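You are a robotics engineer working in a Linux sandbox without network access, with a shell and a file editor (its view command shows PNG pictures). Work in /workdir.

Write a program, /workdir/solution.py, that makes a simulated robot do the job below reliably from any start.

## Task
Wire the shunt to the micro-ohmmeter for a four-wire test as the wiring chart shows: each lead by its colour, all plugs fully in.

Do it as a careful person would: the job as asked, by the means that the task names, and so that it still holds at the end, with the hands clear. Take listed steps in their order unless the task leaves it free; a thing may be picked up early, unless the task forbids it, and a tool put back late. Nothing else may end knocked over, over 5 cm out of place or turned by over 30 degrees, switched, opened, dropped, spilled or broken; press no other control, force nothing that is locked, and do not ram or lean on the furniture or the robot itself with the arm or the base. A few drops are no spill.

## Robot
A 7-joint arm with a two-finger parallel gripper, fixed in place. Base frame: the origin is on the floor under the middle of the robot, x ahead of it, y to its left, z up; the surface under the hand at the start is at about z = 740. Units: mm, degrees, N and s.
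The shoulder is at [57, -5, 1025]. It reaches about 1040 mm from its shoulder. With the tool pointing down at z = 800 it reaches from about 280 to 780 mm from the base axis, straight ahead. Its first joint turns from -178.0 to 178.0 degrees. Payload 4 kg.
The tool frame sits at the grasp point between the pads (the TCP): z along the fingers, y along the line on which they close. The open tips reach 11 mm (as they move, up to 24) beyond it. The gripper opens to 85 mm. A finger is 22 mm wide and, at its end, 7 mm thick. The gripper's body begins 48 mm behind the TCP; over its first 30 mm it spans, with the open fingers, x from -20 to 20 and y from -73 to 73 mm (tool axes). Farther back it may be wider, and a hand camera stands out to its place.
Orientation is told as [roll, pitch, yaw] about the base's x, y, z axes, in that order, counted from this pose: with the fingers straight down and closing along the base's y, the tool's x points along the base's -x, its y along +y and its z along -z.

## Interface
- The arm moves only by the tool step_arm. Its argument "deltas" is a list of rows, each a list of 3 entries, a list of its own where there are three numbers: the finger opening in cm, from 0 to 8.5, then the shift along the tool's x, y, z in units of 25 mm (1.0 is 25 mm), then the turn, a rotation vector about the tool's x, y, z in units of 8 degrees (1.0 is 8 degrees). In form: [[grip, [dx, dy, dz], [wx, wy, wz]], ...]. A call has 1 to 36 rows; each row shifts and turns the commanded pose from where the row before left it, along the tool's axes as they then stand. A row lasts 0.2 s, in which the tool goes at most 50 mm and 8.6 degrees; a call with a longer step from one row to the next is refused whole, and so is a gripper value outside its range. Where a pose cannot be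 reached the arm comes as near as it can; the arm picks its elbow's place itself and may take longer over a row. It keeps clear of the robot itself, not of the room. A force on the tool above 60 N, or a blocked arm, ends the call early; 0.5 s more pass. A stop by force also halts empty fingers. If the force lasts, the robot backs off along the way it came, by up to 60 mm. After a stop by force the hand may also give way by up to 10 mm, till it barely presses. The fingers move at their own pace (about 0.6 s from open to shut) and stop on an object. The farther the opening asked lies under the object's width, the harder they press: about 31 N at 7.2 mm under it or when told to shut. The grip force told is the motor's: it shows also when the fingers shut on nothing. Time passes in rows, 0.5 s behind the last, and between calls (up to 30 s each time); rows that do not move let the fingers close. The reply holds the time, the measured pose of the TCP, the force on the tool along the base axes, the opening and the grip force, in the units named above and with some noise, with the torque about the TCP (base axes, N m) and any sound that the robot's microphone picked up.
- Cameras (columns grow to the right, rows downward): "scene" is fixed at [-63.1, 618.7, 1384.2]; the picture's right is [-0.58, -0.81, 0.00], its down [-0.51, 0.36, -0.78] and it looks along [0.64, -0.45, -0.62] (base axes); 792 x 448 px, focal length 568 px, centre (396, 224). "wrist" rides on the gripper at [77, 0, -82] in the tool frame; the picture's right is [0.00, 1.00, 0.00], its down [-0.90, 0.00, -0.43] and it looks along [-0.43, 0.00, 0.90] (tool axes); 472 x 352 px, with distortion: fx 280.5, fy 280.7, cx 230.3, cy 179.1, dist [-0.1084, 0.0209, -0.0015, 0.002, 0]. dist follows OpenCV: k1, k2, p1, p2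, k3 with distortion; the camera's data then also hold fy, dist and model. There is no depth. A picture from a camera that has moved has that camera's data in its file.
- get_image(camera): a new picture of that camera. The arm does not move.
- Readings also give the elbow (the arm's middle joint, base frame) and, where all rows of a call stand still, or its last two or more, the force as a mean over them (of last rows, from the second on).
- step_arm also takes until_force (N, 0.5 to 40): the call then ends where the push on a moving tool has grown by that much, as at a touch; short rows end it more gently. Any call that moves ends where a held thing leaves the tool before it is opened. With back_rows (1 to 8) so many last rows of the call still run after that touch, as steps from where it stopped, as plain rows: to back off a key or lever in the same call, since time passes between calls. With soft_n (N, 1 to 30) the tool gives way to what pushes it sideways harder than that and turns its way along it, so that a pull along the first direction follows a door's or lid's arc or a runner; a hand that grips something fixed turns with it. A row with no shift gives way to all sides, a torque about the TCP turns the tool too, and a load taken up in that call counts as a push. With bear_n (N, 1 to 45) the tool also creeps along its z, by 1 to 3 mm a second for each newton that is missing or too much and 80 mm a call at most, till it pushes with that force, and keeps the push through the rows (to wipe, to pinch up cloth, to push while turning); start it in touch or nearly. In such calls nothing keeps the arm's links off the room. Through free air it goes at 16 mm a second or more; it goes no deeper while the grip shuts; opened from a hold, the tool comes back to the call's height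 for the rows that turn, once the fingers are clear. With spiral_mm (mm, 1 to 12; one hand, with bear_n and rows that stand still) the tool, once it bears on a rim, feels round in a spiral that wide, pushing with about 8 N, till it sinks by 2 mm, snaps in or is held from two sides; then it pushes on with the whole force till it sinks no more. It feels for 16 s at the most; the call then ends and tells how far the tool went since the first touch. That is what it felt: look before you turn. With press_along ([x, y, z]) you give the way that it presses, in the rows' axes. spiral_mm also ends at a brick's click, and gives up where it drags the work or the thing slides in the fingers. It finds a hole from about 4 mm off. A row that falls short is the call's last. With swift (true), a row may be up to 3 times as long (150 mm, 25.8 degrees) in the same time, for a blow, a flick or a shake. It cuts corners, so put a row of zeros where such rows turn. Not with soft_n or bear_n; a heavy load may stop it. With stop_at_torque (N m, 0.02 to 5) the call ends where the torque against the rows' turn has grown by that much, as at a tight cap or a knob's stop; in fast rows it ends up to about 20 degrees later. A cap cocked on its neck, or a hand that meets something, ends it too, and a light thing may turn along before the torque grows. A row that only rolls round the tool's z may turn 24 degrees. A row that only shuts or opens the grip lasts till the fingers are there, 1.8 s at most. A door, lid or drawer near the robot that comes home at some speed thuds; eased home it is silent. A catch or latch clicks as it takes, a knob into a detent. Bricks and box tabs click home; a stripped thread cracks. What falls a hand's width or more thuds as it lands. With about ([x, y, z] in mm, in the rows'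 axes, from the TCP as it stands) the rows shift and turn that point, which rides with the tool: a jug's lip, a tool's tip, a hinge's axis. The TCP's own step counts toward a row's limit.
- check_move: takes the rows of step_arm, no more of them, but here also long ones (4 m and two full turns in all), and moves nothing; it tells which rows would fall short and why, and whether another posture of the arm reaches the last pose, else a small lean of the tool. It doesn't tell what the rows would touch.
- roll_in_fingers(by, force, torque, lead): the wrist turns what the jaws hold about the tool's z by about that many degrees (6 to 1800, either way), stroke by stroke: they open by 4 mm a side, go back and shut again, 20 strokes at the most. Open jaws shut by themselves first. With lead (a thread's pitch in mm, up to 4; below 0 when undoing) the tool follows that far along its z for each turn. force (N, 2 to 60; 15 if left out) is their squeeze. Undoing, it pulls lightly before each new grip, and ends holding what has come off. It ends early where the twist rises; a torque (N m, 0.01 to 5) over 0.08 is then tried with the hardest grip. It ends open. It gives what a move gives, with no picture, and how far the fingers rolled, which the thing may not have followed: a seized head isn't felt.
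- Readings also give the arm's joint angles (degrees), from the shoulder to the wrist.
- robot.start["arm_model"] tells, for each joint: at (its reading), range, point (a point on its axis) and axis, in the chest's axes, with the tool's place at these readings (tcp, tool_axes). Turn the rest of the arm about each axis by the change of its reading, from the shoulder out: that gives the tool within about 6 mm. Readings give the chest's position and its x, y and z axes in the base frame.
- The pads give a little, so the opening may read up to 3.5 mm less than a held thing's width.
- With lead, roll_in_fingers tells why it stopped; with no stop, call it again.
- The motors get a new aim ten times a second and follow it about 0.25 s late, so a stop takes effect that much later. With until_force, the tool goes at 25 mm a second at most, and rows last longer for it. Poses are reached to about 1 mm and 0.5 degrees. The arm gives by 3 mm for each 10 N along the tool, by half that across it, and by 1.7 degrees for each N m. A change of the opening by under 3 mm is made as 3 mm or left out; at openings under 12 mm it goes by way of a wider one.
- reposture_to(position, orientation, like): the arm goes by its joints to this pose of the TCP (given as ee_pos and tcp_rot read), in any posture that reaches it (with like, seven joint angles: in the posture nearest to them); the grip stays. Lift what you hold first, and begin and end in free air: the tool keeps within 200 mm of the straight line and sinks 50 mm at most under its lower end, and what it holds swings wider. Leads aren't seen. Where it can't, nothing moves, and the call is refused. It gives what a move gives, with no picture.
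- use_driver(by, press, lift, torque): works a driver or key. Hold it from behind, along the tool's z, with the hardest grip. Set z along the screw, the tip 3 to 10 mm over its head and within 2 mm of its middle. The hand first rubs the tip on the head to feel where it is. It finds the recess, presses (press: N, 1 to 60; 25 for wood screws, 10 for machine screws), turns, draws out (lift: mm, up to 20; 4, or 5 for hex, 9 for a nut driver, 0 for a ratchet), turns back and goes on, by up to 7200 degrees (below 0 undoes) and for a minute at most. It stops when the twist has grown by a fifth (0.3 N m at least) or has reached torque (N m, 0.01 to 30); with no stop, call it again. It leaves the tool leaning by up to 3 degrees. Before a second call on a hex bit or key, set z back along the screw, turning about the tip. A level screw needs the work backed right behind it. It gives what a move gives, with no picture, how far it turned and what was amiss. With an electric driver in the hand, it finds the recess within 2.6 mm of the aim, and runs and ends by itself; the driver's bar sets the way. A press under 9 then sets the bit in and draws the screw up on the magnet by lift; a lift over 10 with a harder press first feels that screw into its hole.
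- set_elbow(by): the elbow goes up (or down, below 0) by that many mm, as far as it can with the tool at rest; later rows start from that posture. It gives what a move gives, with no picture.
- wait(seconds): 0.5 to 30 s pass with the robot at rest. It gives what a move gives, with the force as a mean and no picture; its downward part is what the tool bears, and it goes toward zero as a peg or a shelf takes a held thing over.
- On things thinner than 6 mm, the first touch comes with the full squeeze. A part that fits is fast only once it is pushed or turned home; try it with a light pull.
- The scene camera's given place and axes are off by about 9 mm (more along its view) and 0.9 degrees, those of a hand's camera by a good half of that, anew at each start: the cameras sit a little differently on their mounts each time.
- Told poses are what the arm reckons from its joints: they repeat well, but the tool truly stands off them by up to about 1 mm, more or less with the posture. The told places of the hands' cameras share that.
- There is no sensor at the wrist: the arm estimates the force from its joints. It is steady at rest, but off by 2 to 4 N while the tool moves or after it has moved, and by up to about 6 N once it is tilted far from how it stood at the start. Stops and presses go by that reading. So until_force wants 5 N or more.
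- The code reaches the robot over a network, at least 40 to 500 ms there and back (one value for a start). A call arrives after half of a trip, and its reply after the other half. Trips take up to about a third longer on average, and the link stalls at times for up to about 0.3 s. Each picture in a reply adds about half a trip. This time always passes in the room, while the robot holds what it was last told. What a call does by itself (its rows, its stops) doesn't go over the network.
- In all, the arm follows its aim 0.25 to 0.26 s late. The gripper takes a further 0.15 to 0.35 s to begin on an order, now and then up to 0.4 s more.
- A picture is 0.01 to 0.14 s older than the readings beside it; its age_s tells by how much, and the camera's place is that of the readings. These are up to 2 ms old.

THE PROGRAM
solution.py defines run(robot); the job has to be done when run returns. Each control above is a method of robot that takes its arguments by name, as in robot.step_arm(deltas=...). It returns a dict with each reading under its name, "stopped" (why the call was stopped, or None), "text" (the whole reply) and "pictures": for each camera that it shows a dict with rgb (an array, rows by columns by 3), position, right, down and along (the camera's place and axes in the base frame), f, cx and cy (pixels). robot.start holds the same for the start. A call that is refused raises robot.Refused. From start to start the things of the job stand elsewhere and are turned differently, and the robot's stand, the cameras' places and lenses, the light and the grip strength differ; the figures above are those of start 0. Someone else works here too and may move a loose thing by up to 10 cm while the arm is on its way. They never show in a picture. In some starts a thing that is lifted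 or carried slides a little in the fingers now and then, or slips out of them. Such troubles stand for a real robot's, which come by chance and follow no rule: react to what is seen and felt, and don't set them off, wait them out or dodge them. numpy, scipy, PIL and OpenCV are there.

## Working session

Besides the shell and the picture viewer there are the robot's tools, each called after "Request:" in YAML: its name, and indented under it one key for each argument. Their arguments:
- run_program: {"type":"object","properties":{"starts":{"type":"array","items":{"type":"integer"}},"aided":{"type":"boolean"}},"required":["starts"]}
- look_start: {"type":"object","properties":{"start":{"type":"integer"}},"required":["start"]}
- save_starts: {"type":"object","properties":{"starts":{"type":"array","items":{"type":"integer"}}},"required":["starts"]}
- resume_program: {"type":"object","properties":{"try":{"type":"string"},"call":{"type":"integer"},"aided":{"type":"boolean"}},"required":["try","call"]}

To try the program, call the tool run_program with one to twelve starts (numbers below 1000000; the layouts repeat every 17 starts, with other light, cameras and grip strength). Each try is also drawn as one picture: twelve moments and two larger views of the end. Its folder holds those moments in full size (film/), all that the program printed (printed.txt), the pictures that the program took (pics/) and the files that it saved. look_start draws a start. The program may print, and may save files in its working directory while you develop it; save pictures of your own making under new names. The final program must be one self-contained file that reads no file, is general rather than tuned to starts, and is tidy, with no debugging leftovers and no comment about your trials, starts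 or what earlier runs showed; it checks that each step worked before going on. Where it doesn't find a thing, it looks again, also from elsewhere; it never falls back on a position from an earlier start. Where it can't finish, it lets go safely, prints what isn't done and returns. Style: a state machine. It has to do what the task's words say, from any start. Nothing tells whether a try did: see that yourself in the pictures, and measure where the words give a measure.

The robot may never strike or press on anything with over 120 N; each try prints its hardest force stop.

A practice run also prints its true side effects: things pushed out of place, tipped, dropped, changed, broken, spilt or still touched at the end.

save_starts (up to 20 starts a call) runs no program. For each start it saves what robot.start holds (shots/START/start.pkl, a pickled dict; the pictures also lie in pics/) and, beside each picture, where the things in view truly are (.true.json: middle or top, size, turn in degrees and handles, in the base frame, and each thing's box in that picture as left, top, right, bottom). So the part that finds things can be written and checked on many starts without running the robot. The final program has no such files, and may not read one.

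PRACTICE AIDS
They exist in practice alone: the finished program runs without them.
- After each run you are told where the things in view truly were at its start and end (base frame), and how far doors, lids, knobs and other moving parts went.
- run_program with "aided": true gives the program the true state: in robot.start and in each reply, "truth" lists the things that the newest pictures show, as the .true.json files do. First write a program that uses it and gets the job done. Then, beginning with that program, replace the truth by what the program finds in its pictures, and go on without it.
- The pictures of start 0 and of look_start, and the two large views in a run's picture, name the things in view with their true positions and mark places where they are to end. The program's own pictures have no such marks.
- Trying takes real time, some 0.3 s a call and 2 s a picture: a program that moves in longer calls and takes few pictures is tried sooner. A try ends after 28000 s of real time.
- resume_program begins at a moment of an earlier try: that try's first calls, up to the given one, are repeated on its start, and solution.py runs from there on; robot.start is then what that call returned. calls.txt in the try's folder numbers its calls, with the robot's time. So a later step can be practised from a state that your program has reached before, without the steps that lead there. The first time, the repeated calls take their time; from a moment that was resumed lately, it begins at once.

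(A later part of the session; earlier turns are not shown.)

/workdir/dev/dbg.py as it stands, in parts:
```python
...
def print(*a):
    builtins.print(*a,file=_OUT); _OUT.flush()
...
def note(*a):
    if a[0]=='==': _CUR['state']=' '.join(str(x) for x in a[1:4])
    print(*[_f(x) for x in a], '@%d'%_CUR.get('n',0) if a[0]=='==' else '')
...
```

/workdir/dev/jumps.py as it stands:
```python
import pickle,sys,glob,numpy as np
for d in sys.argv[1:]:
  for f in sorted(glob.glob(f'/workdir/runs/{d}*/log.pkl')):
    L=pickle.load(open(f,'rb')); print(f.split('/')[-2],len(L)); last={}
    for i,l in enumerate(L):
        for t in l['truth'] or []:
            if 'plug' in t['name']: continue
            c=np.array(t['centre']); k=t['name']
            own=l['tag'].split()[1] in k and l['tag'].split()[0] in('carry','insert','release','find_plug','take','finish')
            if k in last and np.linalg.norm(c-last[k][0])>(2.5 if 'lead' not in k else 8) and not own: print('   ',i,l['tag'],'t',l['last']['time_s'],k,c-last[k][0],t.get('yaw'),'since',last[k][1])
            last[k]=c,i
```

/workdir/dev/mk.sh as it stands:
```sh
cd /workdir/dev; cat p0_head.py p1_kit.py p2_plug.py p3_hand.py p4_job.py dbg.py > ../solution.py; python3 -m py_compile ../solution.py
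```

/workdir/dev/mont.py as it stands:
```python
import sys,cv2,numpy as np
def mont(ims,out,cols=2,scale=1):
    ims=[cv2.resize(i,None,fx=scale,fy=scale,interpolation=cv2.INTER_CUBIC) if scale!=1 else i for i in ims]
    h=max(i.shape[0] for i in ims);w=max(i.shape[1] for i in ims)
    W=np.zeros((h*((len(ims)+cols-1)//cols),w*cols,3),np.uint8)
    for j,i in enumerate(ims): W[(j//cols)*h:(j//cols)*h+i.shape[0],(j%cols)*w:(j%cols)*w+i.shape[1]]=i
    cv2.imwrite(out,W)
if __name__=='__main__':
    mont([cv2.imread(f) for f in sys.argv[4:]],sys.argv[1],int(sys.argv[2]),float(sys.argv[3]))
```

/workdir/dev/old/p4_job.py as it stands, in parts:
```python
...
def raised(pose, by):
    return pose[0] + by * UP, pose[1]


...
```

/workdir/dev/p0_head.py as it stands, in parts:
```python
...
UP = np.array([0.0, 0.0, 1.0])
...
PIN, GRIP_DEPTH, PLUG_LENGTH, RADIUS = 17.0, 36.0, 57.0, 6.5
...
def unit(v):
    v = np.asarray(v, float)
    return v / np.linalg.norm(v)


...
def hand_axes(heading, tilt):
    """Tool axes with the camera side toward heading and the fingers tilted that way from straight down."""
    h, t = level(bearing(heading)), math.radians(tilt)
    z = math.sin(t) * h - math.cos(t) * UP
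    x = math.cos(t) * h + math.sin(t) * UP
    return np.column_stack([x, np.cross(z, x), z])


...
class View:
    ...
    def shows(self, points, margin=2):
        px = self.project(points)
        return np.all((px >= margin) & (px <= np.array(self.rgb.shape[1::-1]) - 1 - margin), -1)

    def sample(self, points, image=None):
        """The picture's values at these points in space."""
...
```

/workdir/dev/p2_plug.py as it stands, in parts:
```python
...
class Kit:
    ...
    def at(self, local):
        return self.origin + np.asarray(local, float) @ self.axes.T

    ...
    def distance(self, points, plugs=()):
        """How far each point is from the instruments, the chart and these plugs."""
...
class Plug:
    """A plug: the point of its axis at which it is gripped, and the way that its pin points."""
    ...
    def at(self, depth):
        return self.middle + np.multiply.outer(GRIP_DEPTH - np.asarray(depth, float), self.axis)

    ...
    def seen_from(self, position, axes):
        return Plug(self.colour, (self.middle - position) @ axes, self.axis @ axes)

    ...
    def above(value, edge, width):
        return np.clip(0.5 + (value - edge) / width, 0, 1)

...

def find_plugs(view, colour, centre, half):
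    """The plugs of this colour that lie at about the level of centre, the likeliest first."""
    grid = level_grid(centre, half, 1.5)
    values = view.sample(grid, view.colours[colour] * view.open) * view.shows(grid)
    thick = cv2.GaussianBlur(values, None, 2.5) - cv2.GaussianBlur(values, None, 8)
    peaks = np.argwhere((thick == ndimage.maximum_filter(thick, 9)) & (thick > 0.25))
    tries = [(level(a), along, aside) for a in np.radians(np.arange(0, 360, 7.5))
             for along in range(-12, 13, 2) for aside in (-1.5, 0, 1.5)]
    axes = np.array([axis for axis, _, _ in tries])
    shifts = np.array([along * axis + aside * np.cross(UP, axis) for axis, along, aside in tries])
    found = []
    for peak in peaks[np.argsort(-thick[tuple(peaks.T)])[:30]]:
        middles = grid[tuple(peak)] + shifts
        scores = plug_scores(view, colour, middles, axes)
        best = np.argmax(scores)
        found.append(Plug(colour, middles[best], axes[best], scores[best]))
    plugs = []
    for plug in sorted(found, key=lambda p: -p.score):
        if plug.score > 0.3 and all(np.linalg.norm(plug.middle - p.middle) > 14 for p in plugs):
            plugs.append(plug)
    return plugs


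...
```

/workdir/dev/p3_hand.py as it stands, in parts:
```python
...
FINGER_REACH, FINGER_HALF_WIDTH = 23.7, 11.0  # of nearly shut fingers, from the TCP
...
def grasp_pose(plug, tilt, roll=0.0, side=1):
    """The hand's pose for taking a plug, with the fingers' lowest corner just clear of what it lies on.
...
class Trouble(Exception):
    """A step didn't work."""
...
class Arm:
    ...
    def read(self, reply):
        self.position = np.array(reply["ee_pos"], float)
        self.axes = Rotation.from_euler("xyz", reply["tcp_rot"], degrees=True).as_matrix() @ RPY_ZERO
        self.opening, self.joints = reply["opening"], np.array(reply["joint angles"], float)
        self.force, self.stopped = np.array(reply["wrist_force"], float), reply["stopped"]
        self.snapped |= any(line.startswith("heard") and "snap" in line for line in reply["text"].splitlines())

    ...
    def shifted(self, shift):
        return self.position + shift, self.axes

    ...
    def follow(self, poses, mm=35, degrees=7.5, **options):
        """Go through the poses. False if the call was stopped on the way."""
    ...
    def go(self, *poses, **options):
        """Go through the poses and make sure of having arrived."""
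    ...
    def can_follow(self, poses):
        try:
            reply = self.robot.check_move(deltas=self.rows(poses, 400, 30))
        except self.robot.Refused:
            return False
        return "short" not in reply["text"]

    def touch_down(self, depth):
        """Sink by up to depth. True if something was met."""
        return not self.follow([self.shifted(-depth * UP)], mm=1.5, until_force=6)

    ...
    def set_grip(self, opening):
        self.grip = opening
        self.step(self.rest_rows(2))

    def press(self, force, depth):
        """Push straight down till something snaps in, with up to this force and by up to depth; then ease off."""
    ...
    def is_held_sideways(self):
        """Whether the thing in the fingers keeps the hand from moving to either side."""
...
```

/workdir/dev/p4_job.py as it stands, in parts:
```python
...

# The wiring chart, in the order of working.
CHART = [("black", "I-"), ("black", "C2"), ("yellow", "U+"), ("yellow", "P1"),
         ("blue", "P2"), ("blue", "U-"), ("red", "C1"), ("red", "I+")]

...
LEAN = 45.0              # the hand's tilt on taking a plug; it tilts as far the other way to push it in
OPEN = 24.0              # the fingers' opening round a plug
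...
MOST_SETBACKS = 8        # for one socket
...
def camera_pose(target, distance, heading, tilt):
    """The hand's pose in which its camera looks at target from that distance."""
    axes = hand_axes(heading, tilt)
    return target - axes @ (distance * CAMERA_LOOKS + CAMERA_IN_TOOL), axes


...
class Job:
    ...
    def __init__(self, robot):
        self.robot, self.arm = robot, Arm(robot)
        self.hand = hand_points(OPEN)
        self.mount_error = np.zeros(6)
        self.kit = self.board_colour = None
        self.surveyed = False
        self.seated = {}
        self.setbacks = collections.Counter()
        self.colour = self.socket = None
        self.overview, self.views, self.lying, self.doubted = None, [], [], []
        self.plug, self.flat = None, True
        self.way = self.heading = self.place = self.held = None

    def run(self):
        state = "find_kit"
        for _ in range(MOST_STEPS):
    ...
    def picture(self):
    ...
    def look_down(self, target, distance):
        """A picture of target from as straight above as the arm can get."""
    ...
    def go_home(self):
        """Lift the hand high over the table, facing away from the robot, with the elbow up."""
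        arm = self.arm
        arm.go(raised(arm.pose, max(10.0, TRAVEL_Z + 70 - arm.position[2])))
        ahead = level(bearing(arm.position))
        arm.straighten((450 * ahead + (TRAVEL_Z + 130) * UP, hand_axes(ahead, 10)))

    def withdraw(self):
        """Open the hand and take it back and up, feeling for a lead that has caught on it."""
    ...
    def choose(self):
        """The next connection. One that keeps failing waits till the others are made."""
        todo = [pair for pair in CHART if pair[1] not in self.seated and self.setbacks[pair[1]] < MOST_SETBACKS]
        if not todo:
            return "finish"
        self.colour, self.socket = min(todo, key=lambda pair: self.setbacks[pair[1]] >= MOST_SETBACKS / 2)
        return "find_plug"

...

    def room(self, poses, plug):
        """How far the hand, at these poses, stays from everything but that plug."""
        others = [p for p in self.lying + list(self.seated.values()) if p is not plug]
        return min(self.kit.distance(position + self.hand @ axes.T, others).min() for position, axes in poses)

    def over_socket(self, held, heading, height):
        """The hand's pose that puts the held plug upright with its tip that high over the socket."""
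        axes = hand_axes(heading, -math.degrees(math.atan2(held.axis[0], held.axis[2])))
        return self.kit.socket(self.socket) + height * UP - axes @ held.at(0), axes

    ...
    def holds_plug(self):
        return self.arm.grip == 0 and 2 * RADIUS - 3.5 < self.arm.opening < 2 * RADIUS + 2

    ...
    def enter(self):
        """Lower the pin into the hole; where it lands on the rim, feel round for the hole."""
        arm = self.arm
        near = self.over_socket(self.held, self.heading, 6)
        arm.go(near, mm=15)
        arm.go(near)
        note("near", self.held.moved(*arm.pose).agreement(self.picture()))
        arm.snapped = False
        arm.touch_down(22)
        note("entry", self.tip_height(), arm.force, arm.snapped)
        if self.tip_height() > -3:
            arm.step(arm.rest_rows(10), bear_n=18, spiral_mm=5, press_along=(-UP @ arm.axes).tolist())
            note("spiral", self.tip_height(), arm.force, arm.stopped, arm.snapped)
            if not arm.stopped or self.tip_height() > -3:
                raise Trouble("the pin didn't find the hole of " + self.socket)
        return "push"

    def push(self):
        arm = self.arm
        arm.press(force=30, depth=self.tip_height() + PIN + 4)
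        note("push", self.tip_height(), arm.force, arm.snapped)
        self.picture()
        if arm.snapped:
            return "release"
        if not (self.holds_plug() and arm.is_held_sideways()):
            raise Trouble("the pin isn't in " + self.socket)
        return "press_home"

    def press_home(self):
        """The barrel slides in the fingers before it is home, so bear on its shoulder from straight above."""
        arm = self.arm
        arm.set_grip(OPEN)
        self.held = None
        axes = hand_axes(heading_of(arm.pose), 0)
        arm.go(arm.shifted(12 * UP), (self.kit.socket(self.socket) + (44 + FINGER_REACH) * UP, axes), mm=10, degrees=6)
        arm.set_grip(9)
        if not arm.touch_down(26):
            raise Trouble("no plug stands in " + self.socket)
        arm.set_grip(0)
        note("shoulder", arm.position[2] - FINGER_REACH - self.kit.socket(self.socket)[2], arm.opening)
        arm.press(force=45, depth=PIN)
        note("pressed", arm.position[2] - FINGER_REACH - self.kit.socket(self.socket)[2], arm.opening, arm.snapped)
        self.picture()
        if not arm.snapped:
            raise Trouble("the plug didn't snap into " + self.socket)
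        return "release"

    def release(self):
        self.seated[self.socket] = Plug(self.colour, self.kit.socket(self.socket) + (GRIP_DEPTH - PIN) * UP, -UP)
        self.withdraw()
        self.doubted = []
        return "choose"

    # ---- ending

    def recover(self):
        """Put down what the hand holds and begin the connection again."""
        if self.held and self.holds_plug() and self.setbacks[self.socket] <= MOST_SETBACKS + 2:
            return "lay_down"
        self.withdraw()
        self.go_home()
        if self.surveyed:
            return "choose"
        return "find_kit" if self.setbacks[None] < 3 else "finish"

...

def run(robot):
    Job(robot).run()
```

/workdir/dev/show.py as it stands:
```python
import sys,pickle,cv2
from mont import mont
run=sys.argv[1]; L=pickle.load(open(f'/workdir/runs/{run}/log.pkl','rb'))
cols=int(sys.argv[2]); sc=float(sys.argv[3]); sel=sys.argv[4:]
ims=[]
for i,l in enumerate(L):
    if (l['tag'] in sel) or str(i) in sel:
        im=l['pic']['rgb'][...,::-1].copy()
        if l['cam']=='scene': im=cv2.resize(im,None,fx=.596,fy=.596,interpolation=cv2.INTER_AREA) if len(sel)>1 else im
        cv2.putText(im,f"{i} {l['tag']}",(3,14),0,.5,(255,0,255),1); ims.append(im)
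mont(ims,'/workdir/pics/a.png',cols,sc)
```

View /workdir/pics/a.png

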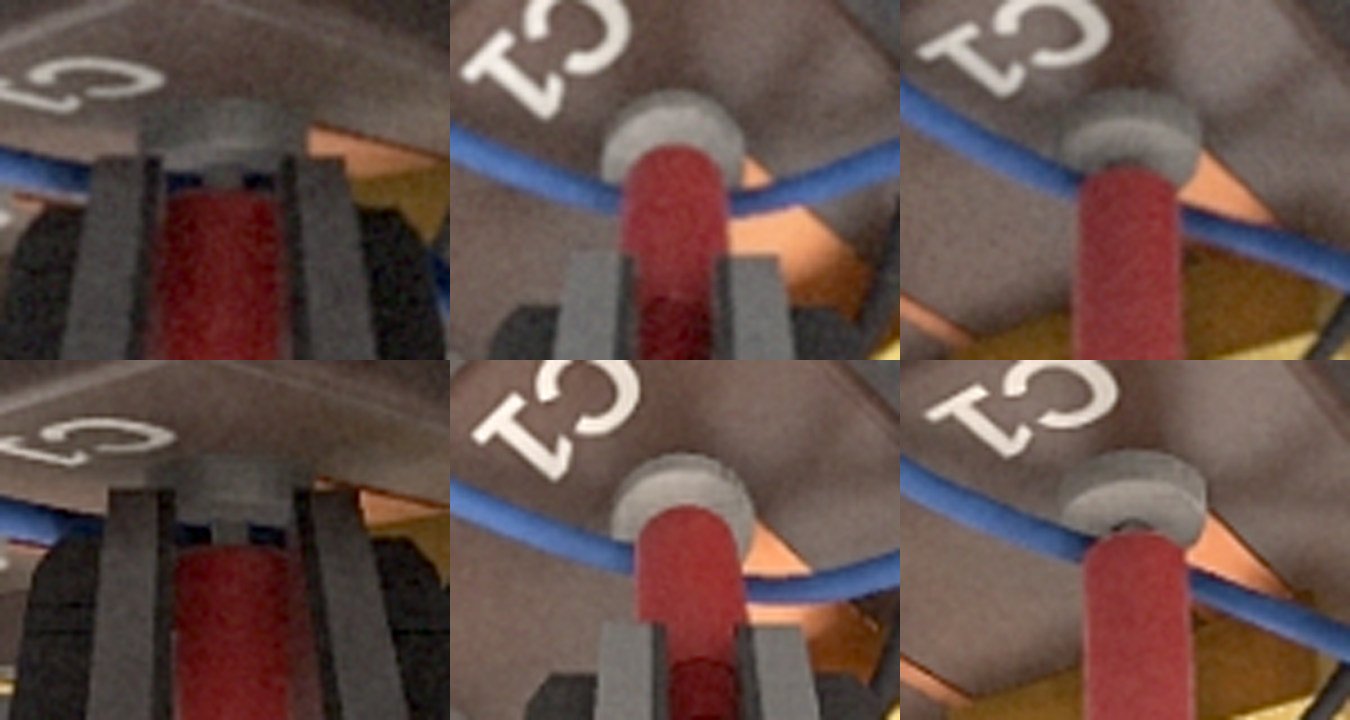

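```bash
cd /workdir/runs; for s in 2 1; do grep -h "^inspect\|^snag\|^survey" 013_start$s/trace.txt | cut -c1-150; awk '/^== take/{c=$3" "$4} /^still/{s=$2} /^held/{h=$NF} /^over/{o=$0} /^near/{print c,"still",s,"held",h,o,$0}' 013_start$s/trace.txt; grep -h "^[a-z_]*: " 013_start$s/trace.txt | sort | uniq -c; done; cd ../dev; python3 jumps.py 013 | head; python3 show.py 013_start2 3 1 $(python3 -c "
import pickle;L=pickle.load(open('/workdir/runs/013_start2/log.pkl','rb'));print(*range(len(L)-5,len(L)))")
```

```text
survey 28 0.22 0.34 [0.71, -0.17, -4.56] [405.52, 348.58, 748.48] 
inspect [['I-', -0.02], ['U+', 0.4], ['U-', 0.47], ['I+', 0.5]] 
black I- still 0.75 held 0.52 over 0.72 [0.56, 0.48, 0.0]  near 0.73 
black C2 still 0.69 held 0.42 over 0.69 [0.56, -0.21, 0.0]  near 0.73 
yellow U+ still 1.0 held 0.76 over 0.76 [0.61, 0.39, 0.0]  near 0.77 
yellow P1 still 1.0 held 0.78 over 0.77 [0.4, 0.13, 0.0]  near 0.52 
blue P2 still 0.99 held 0.78 over 0.76 [0.41, 0.45, 0.0]  near 0.79 
blue U- still 1.0 held 0.79 over 0.78 [0.27, 0.19, 0.0]  near 0.7 
red C1 still 0.99 held 0.77 over 0.78 [0.01, 0.2, 0.0]  near 0.76 
red I+ still 1.0 held 0.78 over 0.79 [0.59, 0.45, 0.0]  near 0.78 
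      2 enter: the hand didn't get to its place
      5 measure_plug: no red plug is where one seemed to be
      1 press_home: the plug didn't snap into C1
survey 29 0.23 0.57 [-4.55, -1.67, -4.93] [388.19, 302.18, 748.01] 
inspect [['I-', 0.03], ['U+', 0.71], ['U-', 0.56], ['I+', 0.49]] 
black I- still 0.86 held 0.43 over 0.62 [0.26, 0.19, 0.0]  near 0.71 
black C2 still 0.81 held 0.47 over 0.57 [-0.15, 0.09, 0.0]  near 0.74 
yellow U+ still 1.0 held 0.73 over 0.73 [0.11, -0.22, 0.0]  near 0.74 
yellow P1 still 1.0 held 0.74 over 0.73 [0.3, -0.28, 0.0]  near 0.41 
blue P2 still 0.99 held 0.74 over 0.74 [0.11, -0.03, 0.0]  near 0.73 
blue U- still 1.0 held 0.74 over 0.73 None  near 0.73 
red C1 still 0.99 held 0.74 over 0.75 [0.01, -0.09, 0.0]  near 0.73 
red I+ still 1.0 held 0.69 over 0.75 [-0.28, -0.28, 0.0]  near 0.74 
      3 enter: the hand didn't get to its place
      4 measure_plug: no red plug is where one seemed to be
      1 press_home: the plug didn't snap into C1
013_start1 115
    15 enter black I- t 82.8 black test lead [ -4.  -5. -18.] None since 14
    22 lay_down black C2 t 144.6 black test lead [-15.   3.  -1.] None since 21
    29 enter black C2 t 194.9 black test lead [  0.   2. -13.] None since 28
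    37 enter yellow U+ t 264.4 yellow test lead [ -4.  -2. -20.] None since 36
    38 push yellow U+ t 279.7 yellow test lead [-1. -2. -9.] None since 37
    53 enter blue P2 t 403.1 blue test lead [  1.   1. -14.] None since 52
    61 enter blue U- t 473.7 blue test lead [ 6. -3. -9.] None since 60
    69 enter red C1 t 538.1 red test lead [ -1.  -4. -14.] None since 68
    69 enter red C1 t 538.1 blue test lead [-1. -3. -8.] None since 68
```

View /workdir/pics/a.png

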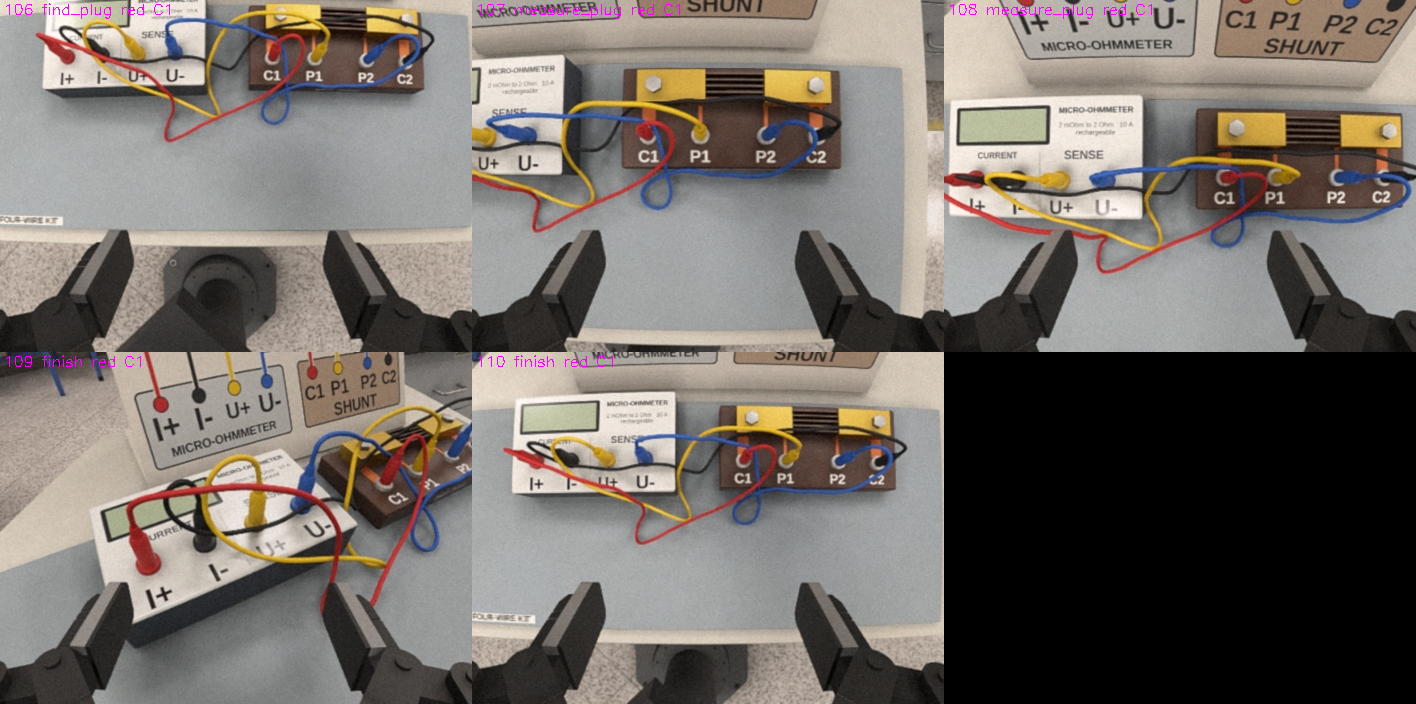

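```bash
cd /workdir/dev; python3 - <<'E'
s=open('p4_job.py').read()
def rep(a,b):
    global s
    assert s.count(a)==1,(s.count(a),a); s=s.replace(a,b)
rep('''# The wiring chart, in the order of working.''','''# The wiring chart, in an order in which few cords hang over a socket that is still to be filled.''')
rep('''("blue", "P2"), ("blue", "U-"), ("red", "C1"), ("red", "I+")]''','''("blue", "P2"), ("red", "C1"), ("blue", "U-"), ("red", "I+")]''')
rep('''        self.way = self.heading = self.place = self.held = None
''','''        self.way = self.heading = self.place = self.held = None
        self.standing, self.presses = False, 0  # a plug stands in the socket but isn't home yet
        self.felt = set()
''')
rep('''            return "finish"
        self.colour, self.socket = min''','''            return "inspect"
        self.colour, self.socket = min''')
rep('''    def room(self, poses, plug):
        """How far the hand, at these poses, stays from everything but that plug."""
        others = [p for p in self.lying + list(self.seated.values()) if p is not plug]
        return min(self.kit.distance(position + self.hand @ axes.T, others).min() for position, axes in poses)
''','''    def room(self, poses, plug):
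        """How far the hand and what it holds, at these poses, stay from everything but that plug."""
        others = [p for p in self.lying + list(self.seated.values()) if p is not plug]
        points = np.vstack([self.hand, self.held.at(np.arange(-3, PLUG_LENGTH, 4))]) if self.held else self.hand
        return min(self.kit.distance(position + points @ axes.T, others).min() for position, axes in poses)
''')
rep('''        arm.go(near, mm=15)
        arm.go(near)
''','''        if not arm.follow([near], mm=5, until_force=10):
            raise Trouble("something is in the way over " + self.socket)
        arm.go(near)
''')
i=s.index('        if not (self.holds_plug() and arm.is_held_sideways()):'); j=s.index('def run(robot)')
s=s[:i]+'''        if not (self.holds_plug() and arm.is_held_sideways()):
            raise Trouble("the pin isn't in " + self.socket)
        self.standing, self.presses, self.held = True, 0, None
        arm.set_grip(OPEN)
        arm.go(arm.shifted(12 * UP), self.over_shoulder(self.heading), mm=10, degrees=6)
        return "press_home"

    def over_shoulder(self, heading):
        """The upright hand's pose with its fingertips round the boot of a plug that stands in the socket."""
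        return self.kit.socket(self.socket) + (44 + FINGER_REACH) * UP, hand_axes(heading, 0)

    def return_to_plug(self):
        arm = self.arm
        arm.grip = 40
        for heading in (self.kit.right, -self.kit.right, self.kit.back):
            pose = self.over_shoulder(heading)
            if arm.can_follow(self.route(pose)):
                arm.go(*self.route(raised(pose, 60)))
                if arm.follow([pose], mm=5, until_force=10):
                    return "press_home"
                break
        raise Trouble("the hand can't get to the plug in " + self.socket)

    def press_home(self):
        """The barrel may slide in the fingers before it is home, so bear on its shoulder from straight above."""
        arm = self.arm
        arm.set_grip(9)
        if not arm.touch_down(24):
            self.standing = False
            self.seated.pop(self.socket, None)
            raise Trouble("no plug stands in " + self.socket)
        arm.set_grip(0)
        note("shoulder", arm.position[2] - FINGER_REACH - self.kit.socket(self.socket)[2], arm.opening)
        arm.press(force=47, depth=PIN)
        note("pressed", arm.position[2] - FINGER_REACH - self.kit.socket(self.socket)[2], arm.opening, arm.snapped)
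        self.picture()
        self.presses += 1
        if arm.snapped or self.socket in self.seated:
            return "release"
        if self.presses >= 2:
            return "pull_out"
        raise Trouble("the plug didn't snap into " + self.socket)

    def pull_out(self):
        """Something keeps the plug from going home: take it out, to begin again."""
        arm = self.arm
        held = self.plug.seen_from(*grasp_pose(self.plug, LEAN))
        grasp = self.over_socket(held, self.heading, 4 - PIN)
        arm.set_grip(OPEN)
        arm.go(arm.shifted(10 * UP), raised(grasp, 15), mm=10, degrees=6)
        arm.follow([grasp], mm=3, until_force=10)
        arm.set_grip(0)
        if not (self.holds_plug() and arm.follow([arm.shifted(45 * UP)], mm=3, until_force=25)):
            raise Trouble("the plug doesn't come out of " + self.socket)
        self.standing, self.held = False, held
        return "lay_down"

    def release(self):
        self.seated[self.socket] = Plug(self.colour, self.kit.socket(self.socket) + (GRIP_DEPTH - PIN) * UP, -UP)
        self.standing, self.doubted = False, []
        self.withdraw()
        return "choose"

    # ---- ending

    def recover(self):
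        """Put down what the hand holds and take the connection up again."""
        setbacks = self.setbacks[self.socket]
        if self.held and self.holds_plug() and setbacks <= MOST_SETBACKS + 2:
            return "lay_down"
        self.withdraw()
        self.go_home()
        if self.standing and setbacks < MOST_SETBACKS:
            return "return_to_plug"
        self.standing = False
        if self.surveyed:
            return "choose"
        return "find_kit" if setbacks < 3 else "finish"

    def inspect(self):
        """Look at all plugs once more. One that doesn't show in its socket is felt for."""
        kit, views = self.kit, []
        self.arm.grip = 85
        for thing, side in zip(np.repeat(kit.things, 2), (-1, 1, 1, -1)):
            route = self.route(camera_pose(thing.origin, 270, side * kit.right + 0.3 * kit.back, -10))
            if self.arm.can_follow(route):
                self.arm.go(*route)
                views.append(self.picture())
        note("inspect", [(name, [barrel_share(view, plug, self.board_colour) for view in views]) for name, plug in self.seated.items()])
        for socket, plug in self.seated.items():
            if socket not in self.felt and not any(barrel_share(view, plug, self.board_colour) > 0.6 for view in views):
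                self.felt.add(socket)
                self.colour, self.socket = plug.colour, socket
                return "return_to_plug"
        return "finish"

    def finish(self):
        self.go_home()
        if self.kit: self.look_down(self.kit.at([0, -20, 0]), 380)  # DEV
        return None


'''+s[j:]
open('p4_job.py','w').write(s)
s=open('p2_plug.py').read()
rep('''def find_plugs(view''','''def barrel_share(view, plug, board_colour):
    """How much of the plug's colour shows at the end of its barrel that has less of it."""
    across = unit(np.cross(plug.axis, plug.middle - view.position))
    points = plug.at(np.arange(19, 43, 2))[:, None] + np.array([-3, 0, 3])[:, None] * across
    if plug.colour == "black":
        values = view.sample(points).max(-1) < 0.45 * board_colour.mean()
    else:
        values = view.sample(points, view.colours[plug.colour])
    values = values * view.shows(points) * view.sample(points, view.open)
    return min(values[:4].mean(), values[4:].mean())


def find_plugs(view''')
open('p2_plug.py','w').write(s)
s=open('jumps.py').read()
s=s.replace("if 'plug' in t['name']: continue","if 'plug' in t['name'] or 'lead' in t['name']: continue")
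open('jumps.py','w').write(s)
E
sh mk.sh
cat > summ.py <<'E'
import sys,glob,re,pickle,numpy as np
for d in sorted(glob.glob(f'/workdir/runs/{sys.argv[1]}*')):
    T=open(d+'/trace.txt').read().split('\n'); cur=''; out=[]; n={}
    for l in T:
        if l.startswith('=='): w=l.split(); cur=' '.join(w[2:]); n[w[1]]=n.get(w[1],0)+1
        elif re.match(r'^[a-z_]+: |snag|Traceback|Not done',l): out.append(f'   [{cur}] {l[:120]}')
        elif l.startswith('spiral') or l.startswith('pressed') : out.append(f'   [{cur}] {l[:50]}')
        elif l.startswith('over') and float(l.split()[1])<0.5: out.append(f'   [{cur}] {l[:50]}')
        elif 'heard' in l and 'snap' not in l: out.append(f'   [{cur}] {l[:90]}')
        elif 'true-believed' in l and cur and last.split()[1] in('carry','take','enter'):
            v=eval(l[l.index('['):l.index(']')+1])
            if np.linalg.norm(v)>3.5: out.append(f'   [{cur}] {last.split()[1]} {l}')
        if l.startswith('=='): last=l
    print(d.split('/')[-1],'takes',n.get('take'),'lay',n.get('lay_down'),'home',n.get('press_home'),'felt',n.get('return_to_plug'))
    print('\n'.join(out[:int(sys.argv[2]) if len(sys.argv)>2 else 10])) if out else None
E
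```

```text
(no output)
```

Request:
run_program:
  starts: [0,5,6,9,10,11,12,13,14,15]
  aided: true

```text
start 0: the program ran to its end; ended at 680 s after 437 calls; force stops 0; side effects: none; picture: runs/014_start0/film.png
truly, at the start (base frame, mm): red test lead middle [605.0, 95.0, 750.0]; red banana plug middle [475.0, 197.0, 754.0], turned 45.0 degrees; red banana plug middle [503.0, 225.0, 754.0], turned -135.0 degrees; black test lead middle [356.0, 457.0, 750.0]; black banana plug middle [458.0, 326.0, 754.0], turned -135.0 degrees; black banana plug middle [487.0, 355.0, 754.0], turned 45.0 degrees; yellow test lead middle [300.0, 400.0, 750.0]; yellow banana plug middle [402.0, 270.0, 754.0], turned -135.0 degrees; yellow banana plug middle [430.0, 298.0, 754.0], turned -135.0 degrees; blue test lead middle [662.0, 152.0, 750.0]; blue banana plug middle [531.0, 254.0, 754.0], turned -135.0 degrees; blue banana plug middle [560.0, 282.0, 754.0], turned -135.0 degrees; shunt kit board middle [527.0, 322.0, 744.0], turned -45.0 degrees
truly, at the end (base frame, mm): red test lead middle [501.0, 375.0, 817.0]; red banana plug middle [614.0, 331.0, 791.0], turned 2.0 degrees; red banana plug middle [428.0, 512.0, 814.0], turned 35.0 degrees; black test lead middle [580.0, 362.0, 817.0]; black banana plug middle [461.0, 480.0, 815.0], turned -91.0 degrees; black banana plug middle [741.0, 204.0, 791.0], turned -82.0 degrees; yellow test lead middle [528.0, 379.0, 816.0]; yellow banana plug middle [493.0, 447.0, 815.0], turned -88.0 degrees; yellow banana plug middle [652.0, 292.0, 791.0], turned -79.0 degrees; blue test lead middle [636.0, 278.0, 814.0]; blue banana plug middle [702.0, 243.0, 791.0], turned 4.0 degrees; blue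 banana plug middle [526.0, 415.0, 815.0], turned 15.0 degrees; shunt kit board middle [527.0, 322.0, 744.0], turned -45.0 degrees; micro-ohmmeter middle [493.0, 480.0, 775.0], turned -45.0 degrees; mounted shunt middle [691.0, 282.0, 770.0], turned -45.0 degrees; wiring chart middle [732.0, 485.0, 873.0], turned -45.0 degrees
8 {'C2': 1}

start 5: the program ran to its end; ended at 779 s after 491 calls; force stops 0; side effects: none; picture: runs/014_start5/film.png
truly, at the start (base frame, mm): red test lead middle [534.0, 149.0, 750.0]; red banana plug middle [406.0, 253.0, 754.0], turned 44.0 degrees; red banana plug middle [435.0, 281.0, 754.0], turned -137.0 degrees; black test lead middle [293.0, 515.0, 750.0]; black banana plug middle [392.0, 383.0, 754.0], turned -136.0 degrees; black banana plug middle [421.0, 411.0, 754.0], turned 44.0 degrees; yellow test lead middle [236.0, 460.0, 750.0]; yellow banana plug middle [335.0, 328.0, 754.0], turned -141.0 degrees; yellow banana plug middle [364.0, 355.0, 754.0], turned -137.0 degrees; blue test lead middle [592.0, 204.0, 750.0]; blue banana plug middle [464.0, 309.0, 754.0], turned -136.0 degrees; blue banana plug middle [493.0, 337.0, 754.0], turned -137.0 degrees; micro-ohmmeter middle [431.0, 536.0, 775.0], turned -46.0 degrees
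truly, at the end (base frame, mm): red test lead middle [353.0, 423.0, 780.0]; red banana plug middle [366.0, 570.0, 815.0], turned 131.0 degrees; red banana plug middle [462.0, 287.0, 755.0], turned 97.0 degrees; black test lead middle [518.0, 417.0, 819.0]; black banana plug middle [398.0, 536.0, 815.0], turned -95.0 degrees; black banana plug middle [672.0, 255.0, 791.0], turned -92.0 degrees; yellow test lead middle [462.0, 439.0, 814.0]; yellow banana plug middle [430.0, 503.0, 815.0], turned -84.0 degrees; yellow banana plug middle [586.0, 345.0, 791.0], turned -80.0 degrees; blue test lead middle [544.0, 345.0, 815.0]; blue banana plug middle [634.0, 294.0, 791.0], turned 3.0 degrees; blue banana plug middle [462.0, 470.0, 815.0], turned 18.0 degrees; shunt kit board middle [461.0, 377.0, 744.0], turned -46.0 degrees; micro-ohmmeter middle [431.0, 536.0, 775.0], turned -46.0 degrees; mounted shunt middle [624.0, 334.0, 770.0], turned -46.0 degrees; wiring chart middle [661.0, 556.0, 873.0], turned -45.0 degrees
7 {'C1': 10}

start 6: the program ran to its end; ended at 602 s after 356 calls; force stops 0; side effects: none; picture: runs/014_start6/film.png
truly, at the start (base frame, mm): red test lead middle [517.0, 89.0, 750.0]; red banana plug middle [385.0, 190.0, 754.0], turned 46.0 degrees; red banana plug middle [413.0, 219.0, 754.0], turned -135.0 degrees; black test lead middle [264.0, 448.0, 750.0]; black banana plug middle [368.0, 319.0, 754.0], turned -135.0 degrees; black banana plug middle [396.0, 348.0, 754.0], turned 46.0 degrees; yellow test lead middle [209.0, 391.0, 750.0]; yellow banana plug middle [312.0, 262.0, 754.0], turned -139.0 degrees; yellow banana plug middle [340.0, 291.0, 754.0], turned -135.0 degrees; blue test lead middle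 [573.0, 147.0, 750.0]; blue banana plug middle [441.0, 247.0, 754.0], turned -135.0 degrees; blue banana plug middle [469.0, 276.0, 754.0], turned -135.0 degrees; mounted shunt middle [601.0, 277.0, 770.0], turned -44.0 degrees
truly, at the end (base frame, mm): red test lead middle [411.0, 368.0, 818.0]; red banana plug middle [523.0, 325.0, 791.0], turned 6.0 degrees; red banana plug middle [336.0, 504.0, 815.0], turned 44.0 degrees; black test lead middle [491.0, 357.0, 818.0]; black banana plug middle [368.0, 472.0, 815.0], turned -88.0 degrees; black banana plug middle [651.0, 200.0, 791.0], turned -85.0 degrees; yellow test lead middle [412.0, 388.0, 815.0]; yellow banana plug middle [401.0, 440.0, 815.0], turned -90.0 degrees; yellow banana plug middle [562.0, 287.0, 791.0], turned -80.0 degrees; blue test lead middle [552.0, 272.0, 813.0]; blue banana plug middle [612.0, 238.0, 791.0], turned 15.0 degrees; blue banana plug middle [434.0, 408.0, 814.0], turned 23.0 degrees; shunt kit board middle [436.0, 315.0, 744.0], turned -44.0 degrees; micro-ohmmeter middle [401.0, 473.0, 775.0], turned -44.0 degrees; mounted shunt middle [601.0, 277.0, 770.0], turned -44.0 degrees; wiring chart middle [661.0, 485.0, 873.0], turned -45.0 degrees
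8 {}

start 9: the program ran to its end; ended at 774 s after 415 calls; force stops 0; side effects: none; picture: runs/014_start9/film.png
truly, at the start (base frame, mm): red test lead middle [584.0, 95.0, 750.0]; red banana plug middle [455.0, 198.0, 754.0], turned 45.0 degrees; red banana plug middle [484.0, 226.0, 754.0], turned -136.0 degrees; black test lead middle [339.0, 458.0, 750.0]; black banana plug middle [440.0, 327.0, 754.0], turned -136.0 degrees; black banana plug middle [468.0, 356.0, 754.0], turned 45.0 degrees; yellow test lead middle [282.0, 402.0, 750.0]; yellow banana plug middle [383.0, 271.0, 754.0], turned -141.0 degrees; yellow banana plug middle [411.0, 299.0, 754.0], turned -136.0 degrees; blue test lead middle [642.0, 151.0, 750.0]; blue banana plug middle [512.0, 254.0, 754.0], turned -136.0 degrees; blue banana plug middle [541.0, 282.0, 754.0], turned -136.0 degrees; micro-ohmmeter middle [476.0, 480.0, 775.0], turned -45.0 degrees; shunt kit board middle [508.0, 322.0, 744.0], turned -45.0 degrees
truly, at the end (base frame, mm): red test lead middle [481.0, 372.0, 816.0]; red banana plug middle [595.0, 331.0, 791.0], turned 3.0 degrees; red banana plug middle [411.0, 514.0, 815.0], turned 44.0 degrees; black test lead middle [564.0, 364.0, 819.0]; black banana plug middle [444.0, 481.0, 814.0], turned -88.0 degrees; black banana plug middle [721.0, 203.0, 791.0], turned -86.0 degrees; yellow test lead middle [506.0, 383.0, 815.0]; yellow banana plug middle [476.0, 448.0, 815.0], turned -77.0 degrees; yellow banana plug middle [634.0, 292.0, 791.0], turned -75.0 degrees; blue test lead middle [615.0, 281.0, 815.0]; blue banana plug middle [683.0, 242.0, 791.0], turned 5.0 degrees; blue banana plug middle [508.0, 415.0, 815.0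], turned 18.0 degrees; shunt kit board middle [508.0, 323.0, 744.0], turned -45.0 degrees; micro-ohmmeter middle [476.0, 481.0, 775.0], turned -45.0 degrees; mounted shunt middle [673.0, 281.0, 770.0], turned -45.0 degrees; wiring chart middle [732.0, 485.0, 873.0], turned -45.0 degrees
8 {'I-': 1, 'C2': 1}

start 10: the program ran to its end; ended at 553 s after 343 calls; force stops 0; side effects: none; picture: runs/014_start10/film.png
truly, at the start (base frame, mm): red test lead middle [529.0, 89.0, 750.0]; red banana plug middle [400.0, 193.0, 754.0], turned 45.0 degrees; red banana plug middle [429.0, 221.0, 754.0], turned -136.0 degrees; black test lead middle [285.0, 453.0, 750.0]; black banana plug middle [385.0, 322.0, 754.0], turned -136.0 degrees; black banana plug middle [414.0, 350.0, 754.0], turned 45.0 degrees; yellow test lead middle [228.0, 398.0, 750.0]; yellow banana plug middle [328.0, 266.0, 754.0], turned -141.0 degrees; yellow banana plug middle [357.0, 294.0, 754.0], turned -136.0 degrees; blue test lead middle [587.0, 145.0, 750.0]; blue banana plug middle [458.0, 249.0, 754.0], turned -136.0 degrees; blue banana plug middle [486.0, 277.0, 754.0], turned -136.0 degrees; micro-ohmmeter middle [422.0, 475.0, 775.0], turned -46.0 degrees; shunt kit board middle [454.0, 317.0, 744.0], turned -46.0 degrees
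truly, at the end (base frame, mm): red test lead middle [427.0, 370.0, 818.0]; red banana plug middle [541.0, 325.0, 791.0], turned 3.0 degrees; red banana plug middle [358.0, 508.0, 815.0], turned 32.0 degrees; black test lead middle [510.0, 358.0, 818.0]; black banana plug middle [390.0, 476.0, 815.0], turned -89.0 degrees; black banana plug middle [667.0, 197.0, 791.0], turned -84.0 degrees; yellow test lead middle [455.0, 377.0, 816.0]; yellow banana plug middle [422.0, 443.0, 815.0], turned -84.0 degrees; yellow banana plug middle [579.0, 286.0, 791.0], turned -80.0 degrees; blue test lead middle [565.0, 272.0, 815.0]; blue banana plug middle [628.0, 236.0, 791.0], turned 10.0 degrees; blue banana plug middle [454.0, 410.0, 814.0], turned 22.0 degrees; shunt kit board middle [454.0, 317.0, 744.0], turned -46.0 degrees; micro-ohmmeter middle [422.0, 475.0, 775.0], turned -46.0 degrees; mounted shunt middle [618.0, 275.0, 770.0], turned -46.0 degrees; wiring chart middle [662.0, 485.0, 873.0], turned -45.0 degrees
8 {}

start 11: the program ran to its end; ended at 911 s after 548 calls; force stops 0; side effects: none; picture: runs/014_start11/film.png
truly, at the start (base frame, mm): red test lead middle [608.0, 82.0, 750.0]; red banana plug middle [475.0, 180.0, 754.0], turned 47.0 degrees; red banana plug middle [502.0, 209.0, 754.0], turned -134.0 degrees; black test lead middle [349.0, 436.0, 750.0]; black banana plug middle [454.0, 309.0, 754.0], turned -133.0 degrees; black banana plug middle [482.0, 338.0, 754.0], turned 47.0 degrees; yellow test lead middle [294.0, 378.0, 750.0]; yellow banana plug middle [400.0, 251.0, 754.0], turned -138.0 degrees; yellow banana plug middle [427.0, 280.0, 754.0], turned -134.0 degrees; blue test lead middle [663.0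, 141.0, 750.0]; blue banana plug middle [530.0, 239.0, 754.0], turned -134.0 degrees; blue banana plug middle [557.0, 268.0, 754.0], turned -134.0 degrees; shunt kit board middle [523.0, 307.0, 744.0], turned -43.0 degrees; mounted shunt middle [689.0, 271.0, 770.0], turned -43.0 degrees
truly, at the end (base frame, mm): red test lead middle [495.0, 354.0, 816.0]; red banana plug middle [609.0, 318.0, 791.0], turned 2.0 degrees; red banana plug middle [419.0, 493.0, 815.0], turned 33.0 degrees; black test lead middle [588.0, 347.0, 814.0]; black banana plug middle [452.0, 462.0, 815.0], turned -93.0 degrees; black banana plug middle [741.0, 195.0, 791.0], turned 20.0 degrees; yellow test lead middle [519.0, 371.0, 815.0]; yellow banana plug middle [486.0, 431.0, 815.0], turned -94.0 degrees; yellow banana plug middle [649.0, 281.0, 791.0], turned -78.0 degrees; blue test lead middle [630.0, 269.0, 814.0]; blue banana plug middle [701.0, 233.0, 790.0], turned 5.0 degrees; blue banana plug middle [519.0, 399.0, 816.0], turned 27.0 degrees; shunt kit board middle [523.0, 306.0, 744.0], turned -43.0 degrees; micro-ohmmeter middle [485.0, 463.0, 775.0], turned -43.0 degrees; mounted shunt middle [689.0, 271.0, 770.0], turned -43.0 degrees; wiring chart middle [732.0, 485.0, 873.0], turned -45.0 degrees
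8 {'C2': 1}

start 12: the program ran to its end; ended at 613 s after 382 calls; force stops 0; side effects: none; picture: runs/014_start12/film.png
truly, at the start (base frame, mm): red test lead middle [557.0, 127.0, 750.0]; red banana plug middle [428.0, 231.0, 754.0], turned 44.0 degrees; red banana plug middle [457.0, 259.0, 754.0], turned -136.0 degrees; black test lead middle [314.0, 493.0, 750.0]; black banana plug middle [414.0, 361.0, 754.0], turned -136.0 degrees; black banana plug middle [443.0, 389.0, 754.0], turned 45.0 degrees; yellow test lead middle [257.0, 437.0, 750.0]; yellow banana plug middle [357.0, 305.0, 754.0], turned -141.0 degrees; yellow banana plug middle [385.0, 333.0, 754.0], turned -137.0 degrees; blue test lead middle [614.0, 183.0, 750.0]; blue banana plug middle [486.0, 287.0, 754.0], turned -136.0 degrees; blue banana plug middle [515.0, 315.0, 754.0], turned -136.0 degrees
truly, at the end (base frame, mm): red test lead middle [455.0, 407.0, 818.0]; red banana plug middle [570.0, 363.0, 791.0], turned -9.0 degrees; red banana plug middle [387.0, 547.0, 815.0], turned 26.0 degrees; black test lead middle [538.0, 395.0, 818.0]; black banana plug middle [419.0, 514.0, 814.0], turned -85.0 degrees; black banana plug middle [695.0, 234.0, 791.0], turned -84.0 degrees; yellow test lead middle [483.0, 415.0, 816.0]; yellow banana plug middle [451.0, 481.0, 815.0], turned -82.0 degrees; yellow banana plug middle [608.0, 323.0, 791.0], turned -80.0 degrees; blue test lead middle [594.0, 309.0, 814.0]; blue banana plug middle [657.0, 273.0, 791.0], turned 13.0 degrees; blue banana plug middle [483.0, 448.0, 815.0], turned 22.0 degrees; shunt kit board middle [482.0, 355.0, 744.0], turned -46.0 degrees; micro-ohmmeter middle [452.0, 513.0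, 775.0], turned -46.0 degrees; mounted shunt middle [647.0, 312.0, 770.0], turned -46.0 degrees; wiring chart middle [697.0, 520.0, 873.0], turned -45.0 degrees
8 {}

start 13: the program ran to its end; ended at 596 s after 377 calls; force stops 0; side effects: none; picture: runs/014_start13/film.png
truly, at the start (base frame, mm): red test lead middle [494.0, 40.0, 750.0]; red banana plug middle [364.0, 142.0, 754.0], turned 45.0 degrees; red banana plug middle [393.0, 171.0, 754.0], turned -136.0 degrees; black test lead middle [248.0, 403.0, 750.0]; black banana plug middle [349.0, 272.0, 754.0], turned -136.0 degrees; black banana plug middle [377.0, 300.0, 754.0], turned 45.0 degrees; yellow test lead middle [191.0, 347.0, 750.0]; yellow banana plug middle [292.0, 216.0, 754.0], turned -140.0 degrees; yellow banana plug middle [320.0, 244.0, 754.0], turned -136.0 degrees; blue test lead middle [551.0, 96.0, 750.0]; blue banana plug middle [421.0, 199.0, 754.0], turned -136.0 degrees; blue banana plug middle [450.0, 227.0, 754.0], turned -136.0 degrees; micro-ohmmeter middle [385.0, 425.0, 775.0], turned -45.0 degrees; shunt kit board middle [417.0, 267.0, 744.0], turned -45.0 degrees; wiring chart middle [621.0, 457.0, 873.0], turned -45.0 degrees; mounted shunt middle [581.0, 226.0, 770.0], turned -45.0 degrees
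truly, at the end (base frame, mm): red test lead middle [389.0, 321.0, 819.0]; red banana plug middle [504.0, 276.0, 791.0], turned 0.0 degrees; red banana plug middle [320.0, 458.0, 815.0], turned 40.0 degrees; black test lead middle [473.0, 308.0, 818.0]; black banana plug middle [352.0, 425.0, 815.0], turned -91.0 degrees; black banana plug middle [630.0, 148.0, 791.0], turned -92.0 degrees; yellow test lead middle [418.0, 325.0, 816.0]; yellow banana plug middle [384.0, 393.0, 815.0], turned -88.0 degrees; yellow banana plug middle [542.0, 237.0, 791.0], turned -82.0 degrees; blue test lead middle [529.0, 223.0, 815.0]; blue banana plug middle [592.0, 187.0, 791.0], turned 9.0 degrees; blue banana plug middle [417.0, 360.0, 815.0], turned 25.0 degrees; shunt kit board middle [417.0, 267.0, 744.0], turned -45.0 degrees; micro-ohmmeter middle [385.0, 425.0, 775.0], turned -45.0 degrees; mounted shunt middle [581.0, 226.0, 770.0], turned -45.0 degrees; wiring chart middle [621.0, 457.0, 873.0], turned -45.0 degrees
8 {}

start 14: the program ran to its end; ended at 818 s after 527 calls; force stops 0; side effects: none; picture: runs/014_start14/film.png
truly, at the start (base frame, mm): red test lead middle [583.0, 162.0, 750.0]; red banana plug middle [453.0, 264.0, 754.0], turned 45.0 degrees; red banana plug middle [481.0, 292.0, 754.0], turned -136.0 degrees; black test lead middle [335.0, 524.0, 750.0]; black banana plug middle [437.0, 393.0, 754.0], turned -135.0 degrees; black banana plug middle [465.0, 422.0, 754.0], turned 45.0 degrees; yellow test lead middle [278.0, 467.0, 750.0]; yellow banana plug middle [380.0, 337.0, 754.0], turned -140.0 degrees; yellow banana plug middle [408.0, 365.0, 754.0], turned -136.0 degrees; blue test lead middle [639.0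, 218.0, 750.0]; blue banana plug middle [509.0, 320.0, 754.0], turned -135.0 degrees; blue banana plug middle [538.0, 349.0, 754.0], turned -136.0 degrees; shunt kit board middle [505.0, 389.0, 744.0], turned -45.0 degrees; mounted shunt middle [670.0, 348.0, 770.0], turned -45.0 degrees
truly, at the end (base frame, mm): red test lead middle [483.0, 439.0, 816.0]; red banana plug middle [592.0, 397.0, 791.0], turned -6.0 degrees; red banana plug middle [407.0, 579.0, 815.0], turned 29.0 degrees; black test lead middle [561.0, 426.0, 818.0]; black banana plug middle [440.0, 546.0, 814.0], turned -87.0 degrees; black banana plug middle [719.0, 270.0, 791.0], turned -85.0 degrees; yellow test lead middle [482.0, 462.0, 813.0]; yellow banana plug middle [472.0, 514.0, 815.0], turned -92.0 degrees; yellow banana plug middle [631.0, 358.0, 791.0], turned -82.0 degrees; blue test lead middle [615.0, 344.0, 814.0]; blue banana plug middle [680.0, 309.0, 791.0], turned 6.0 degrees; blue banana plug middle [505.0, 481.0, 815.0], turned 20.0 degrees; mounted shunt middle [670.0, 348.0, 770.0], turned -45.0 degrees; wiring chart middle [743.0, 549.0, 873.0], turned -45.0 degrees; shunt kit board middle [505.0, 389.0, 744.0], turned -45.0 degrees; micro-ohmmeter middle [472.0, 546.0, 775.0], turned -45.0 degrees
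8 {'I+': 1}

start 15: the program ran to its end; ended at 4035 s after 2265 calls; force stops 0; side effects: none; picture: runs/014_start15/film.png
truly, at the start (base frame, mm): red test lead middle [551.0, -7.0, 750.0]; red banana plug middle [422.0, 97.0, 754.0], turned 44.0 degrees; red banana plug middle [451.0, 125.0, 754.0], turned -136.0 degrees; black test lead middle [309.0, 359.0, 750.0]; black banana plug middle [408.0, 227.0, 754.0], turned -136.0 degrees; black banana plug middle [437.0, 255.0, 754.0], turned 45.0 degrees; yellow test lead middle [251.0, 303.0, 750.0]; yellow banana plug middle [351.0, 171.0, 754.0], turned -141.0 degrees; yellow banana plug middle [380.0, 199.0, 754.0], turned -137.0 degrees; blue test lead middle [609.0, 49.0, 750.0]; blue banana plug middle [480.0, 153.0, 754.0], turned -136.0 degrees; blue banana plug middle [509.0, 181.0, 754.0], turned -136.0 degrees; mounted shunt middle [641.0, 178.0, 770.0], turned -46.0 degrees; shunt kit board middle [476.0, 221.0, 744.0], turned -46.0 degrees
truly, at the end (base frame, mm): red test lead middle [606.0, 93.0, 785.0]; red banana plug middle [563.0, 228.0, 791.0], turned -12.0 degrees; red banana plug middle [454.0, 133.0, 755.0], turned -139.0 degrees; black test lead middle [532.0, 260.0, 818.0]; black banana plug middle [414.0, 380.0, 814.0], turned -89.0 degrees; black banana plug middle [689.0, 99.0, 791.0], turned -85.0 degrees; yellow test lead middle [476.0, 280.0, 816.0]; yellow banana plug middle [446.0, 347.0, 815.0], turned -74.0 degrees; yellow banana plug middle [602.0, 189.0, 790.0], turned -79.0 degrees; blue test lead middle [595.0, 76.0, 769.0]; blue banana plug middle [651.0, 139.0, 790.0], turned 33.0 degrees; blue banana plug middle [498.0, 169.0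, 755.0], turned -115.0 degrees; shunt kit board middle [477.0, 221.0, 744.0], turned -46.0 degrees; mounted shunt middle [641.0, 178.0, 770.0], turned -46.0 degrees; micro-ohmmeter middle [446.0, 379.0, 775.0], turned -46.0 degrees; wiring chart middle [697.0, 379.0, 873.0], turned -45.0 degrees
6 {}
```

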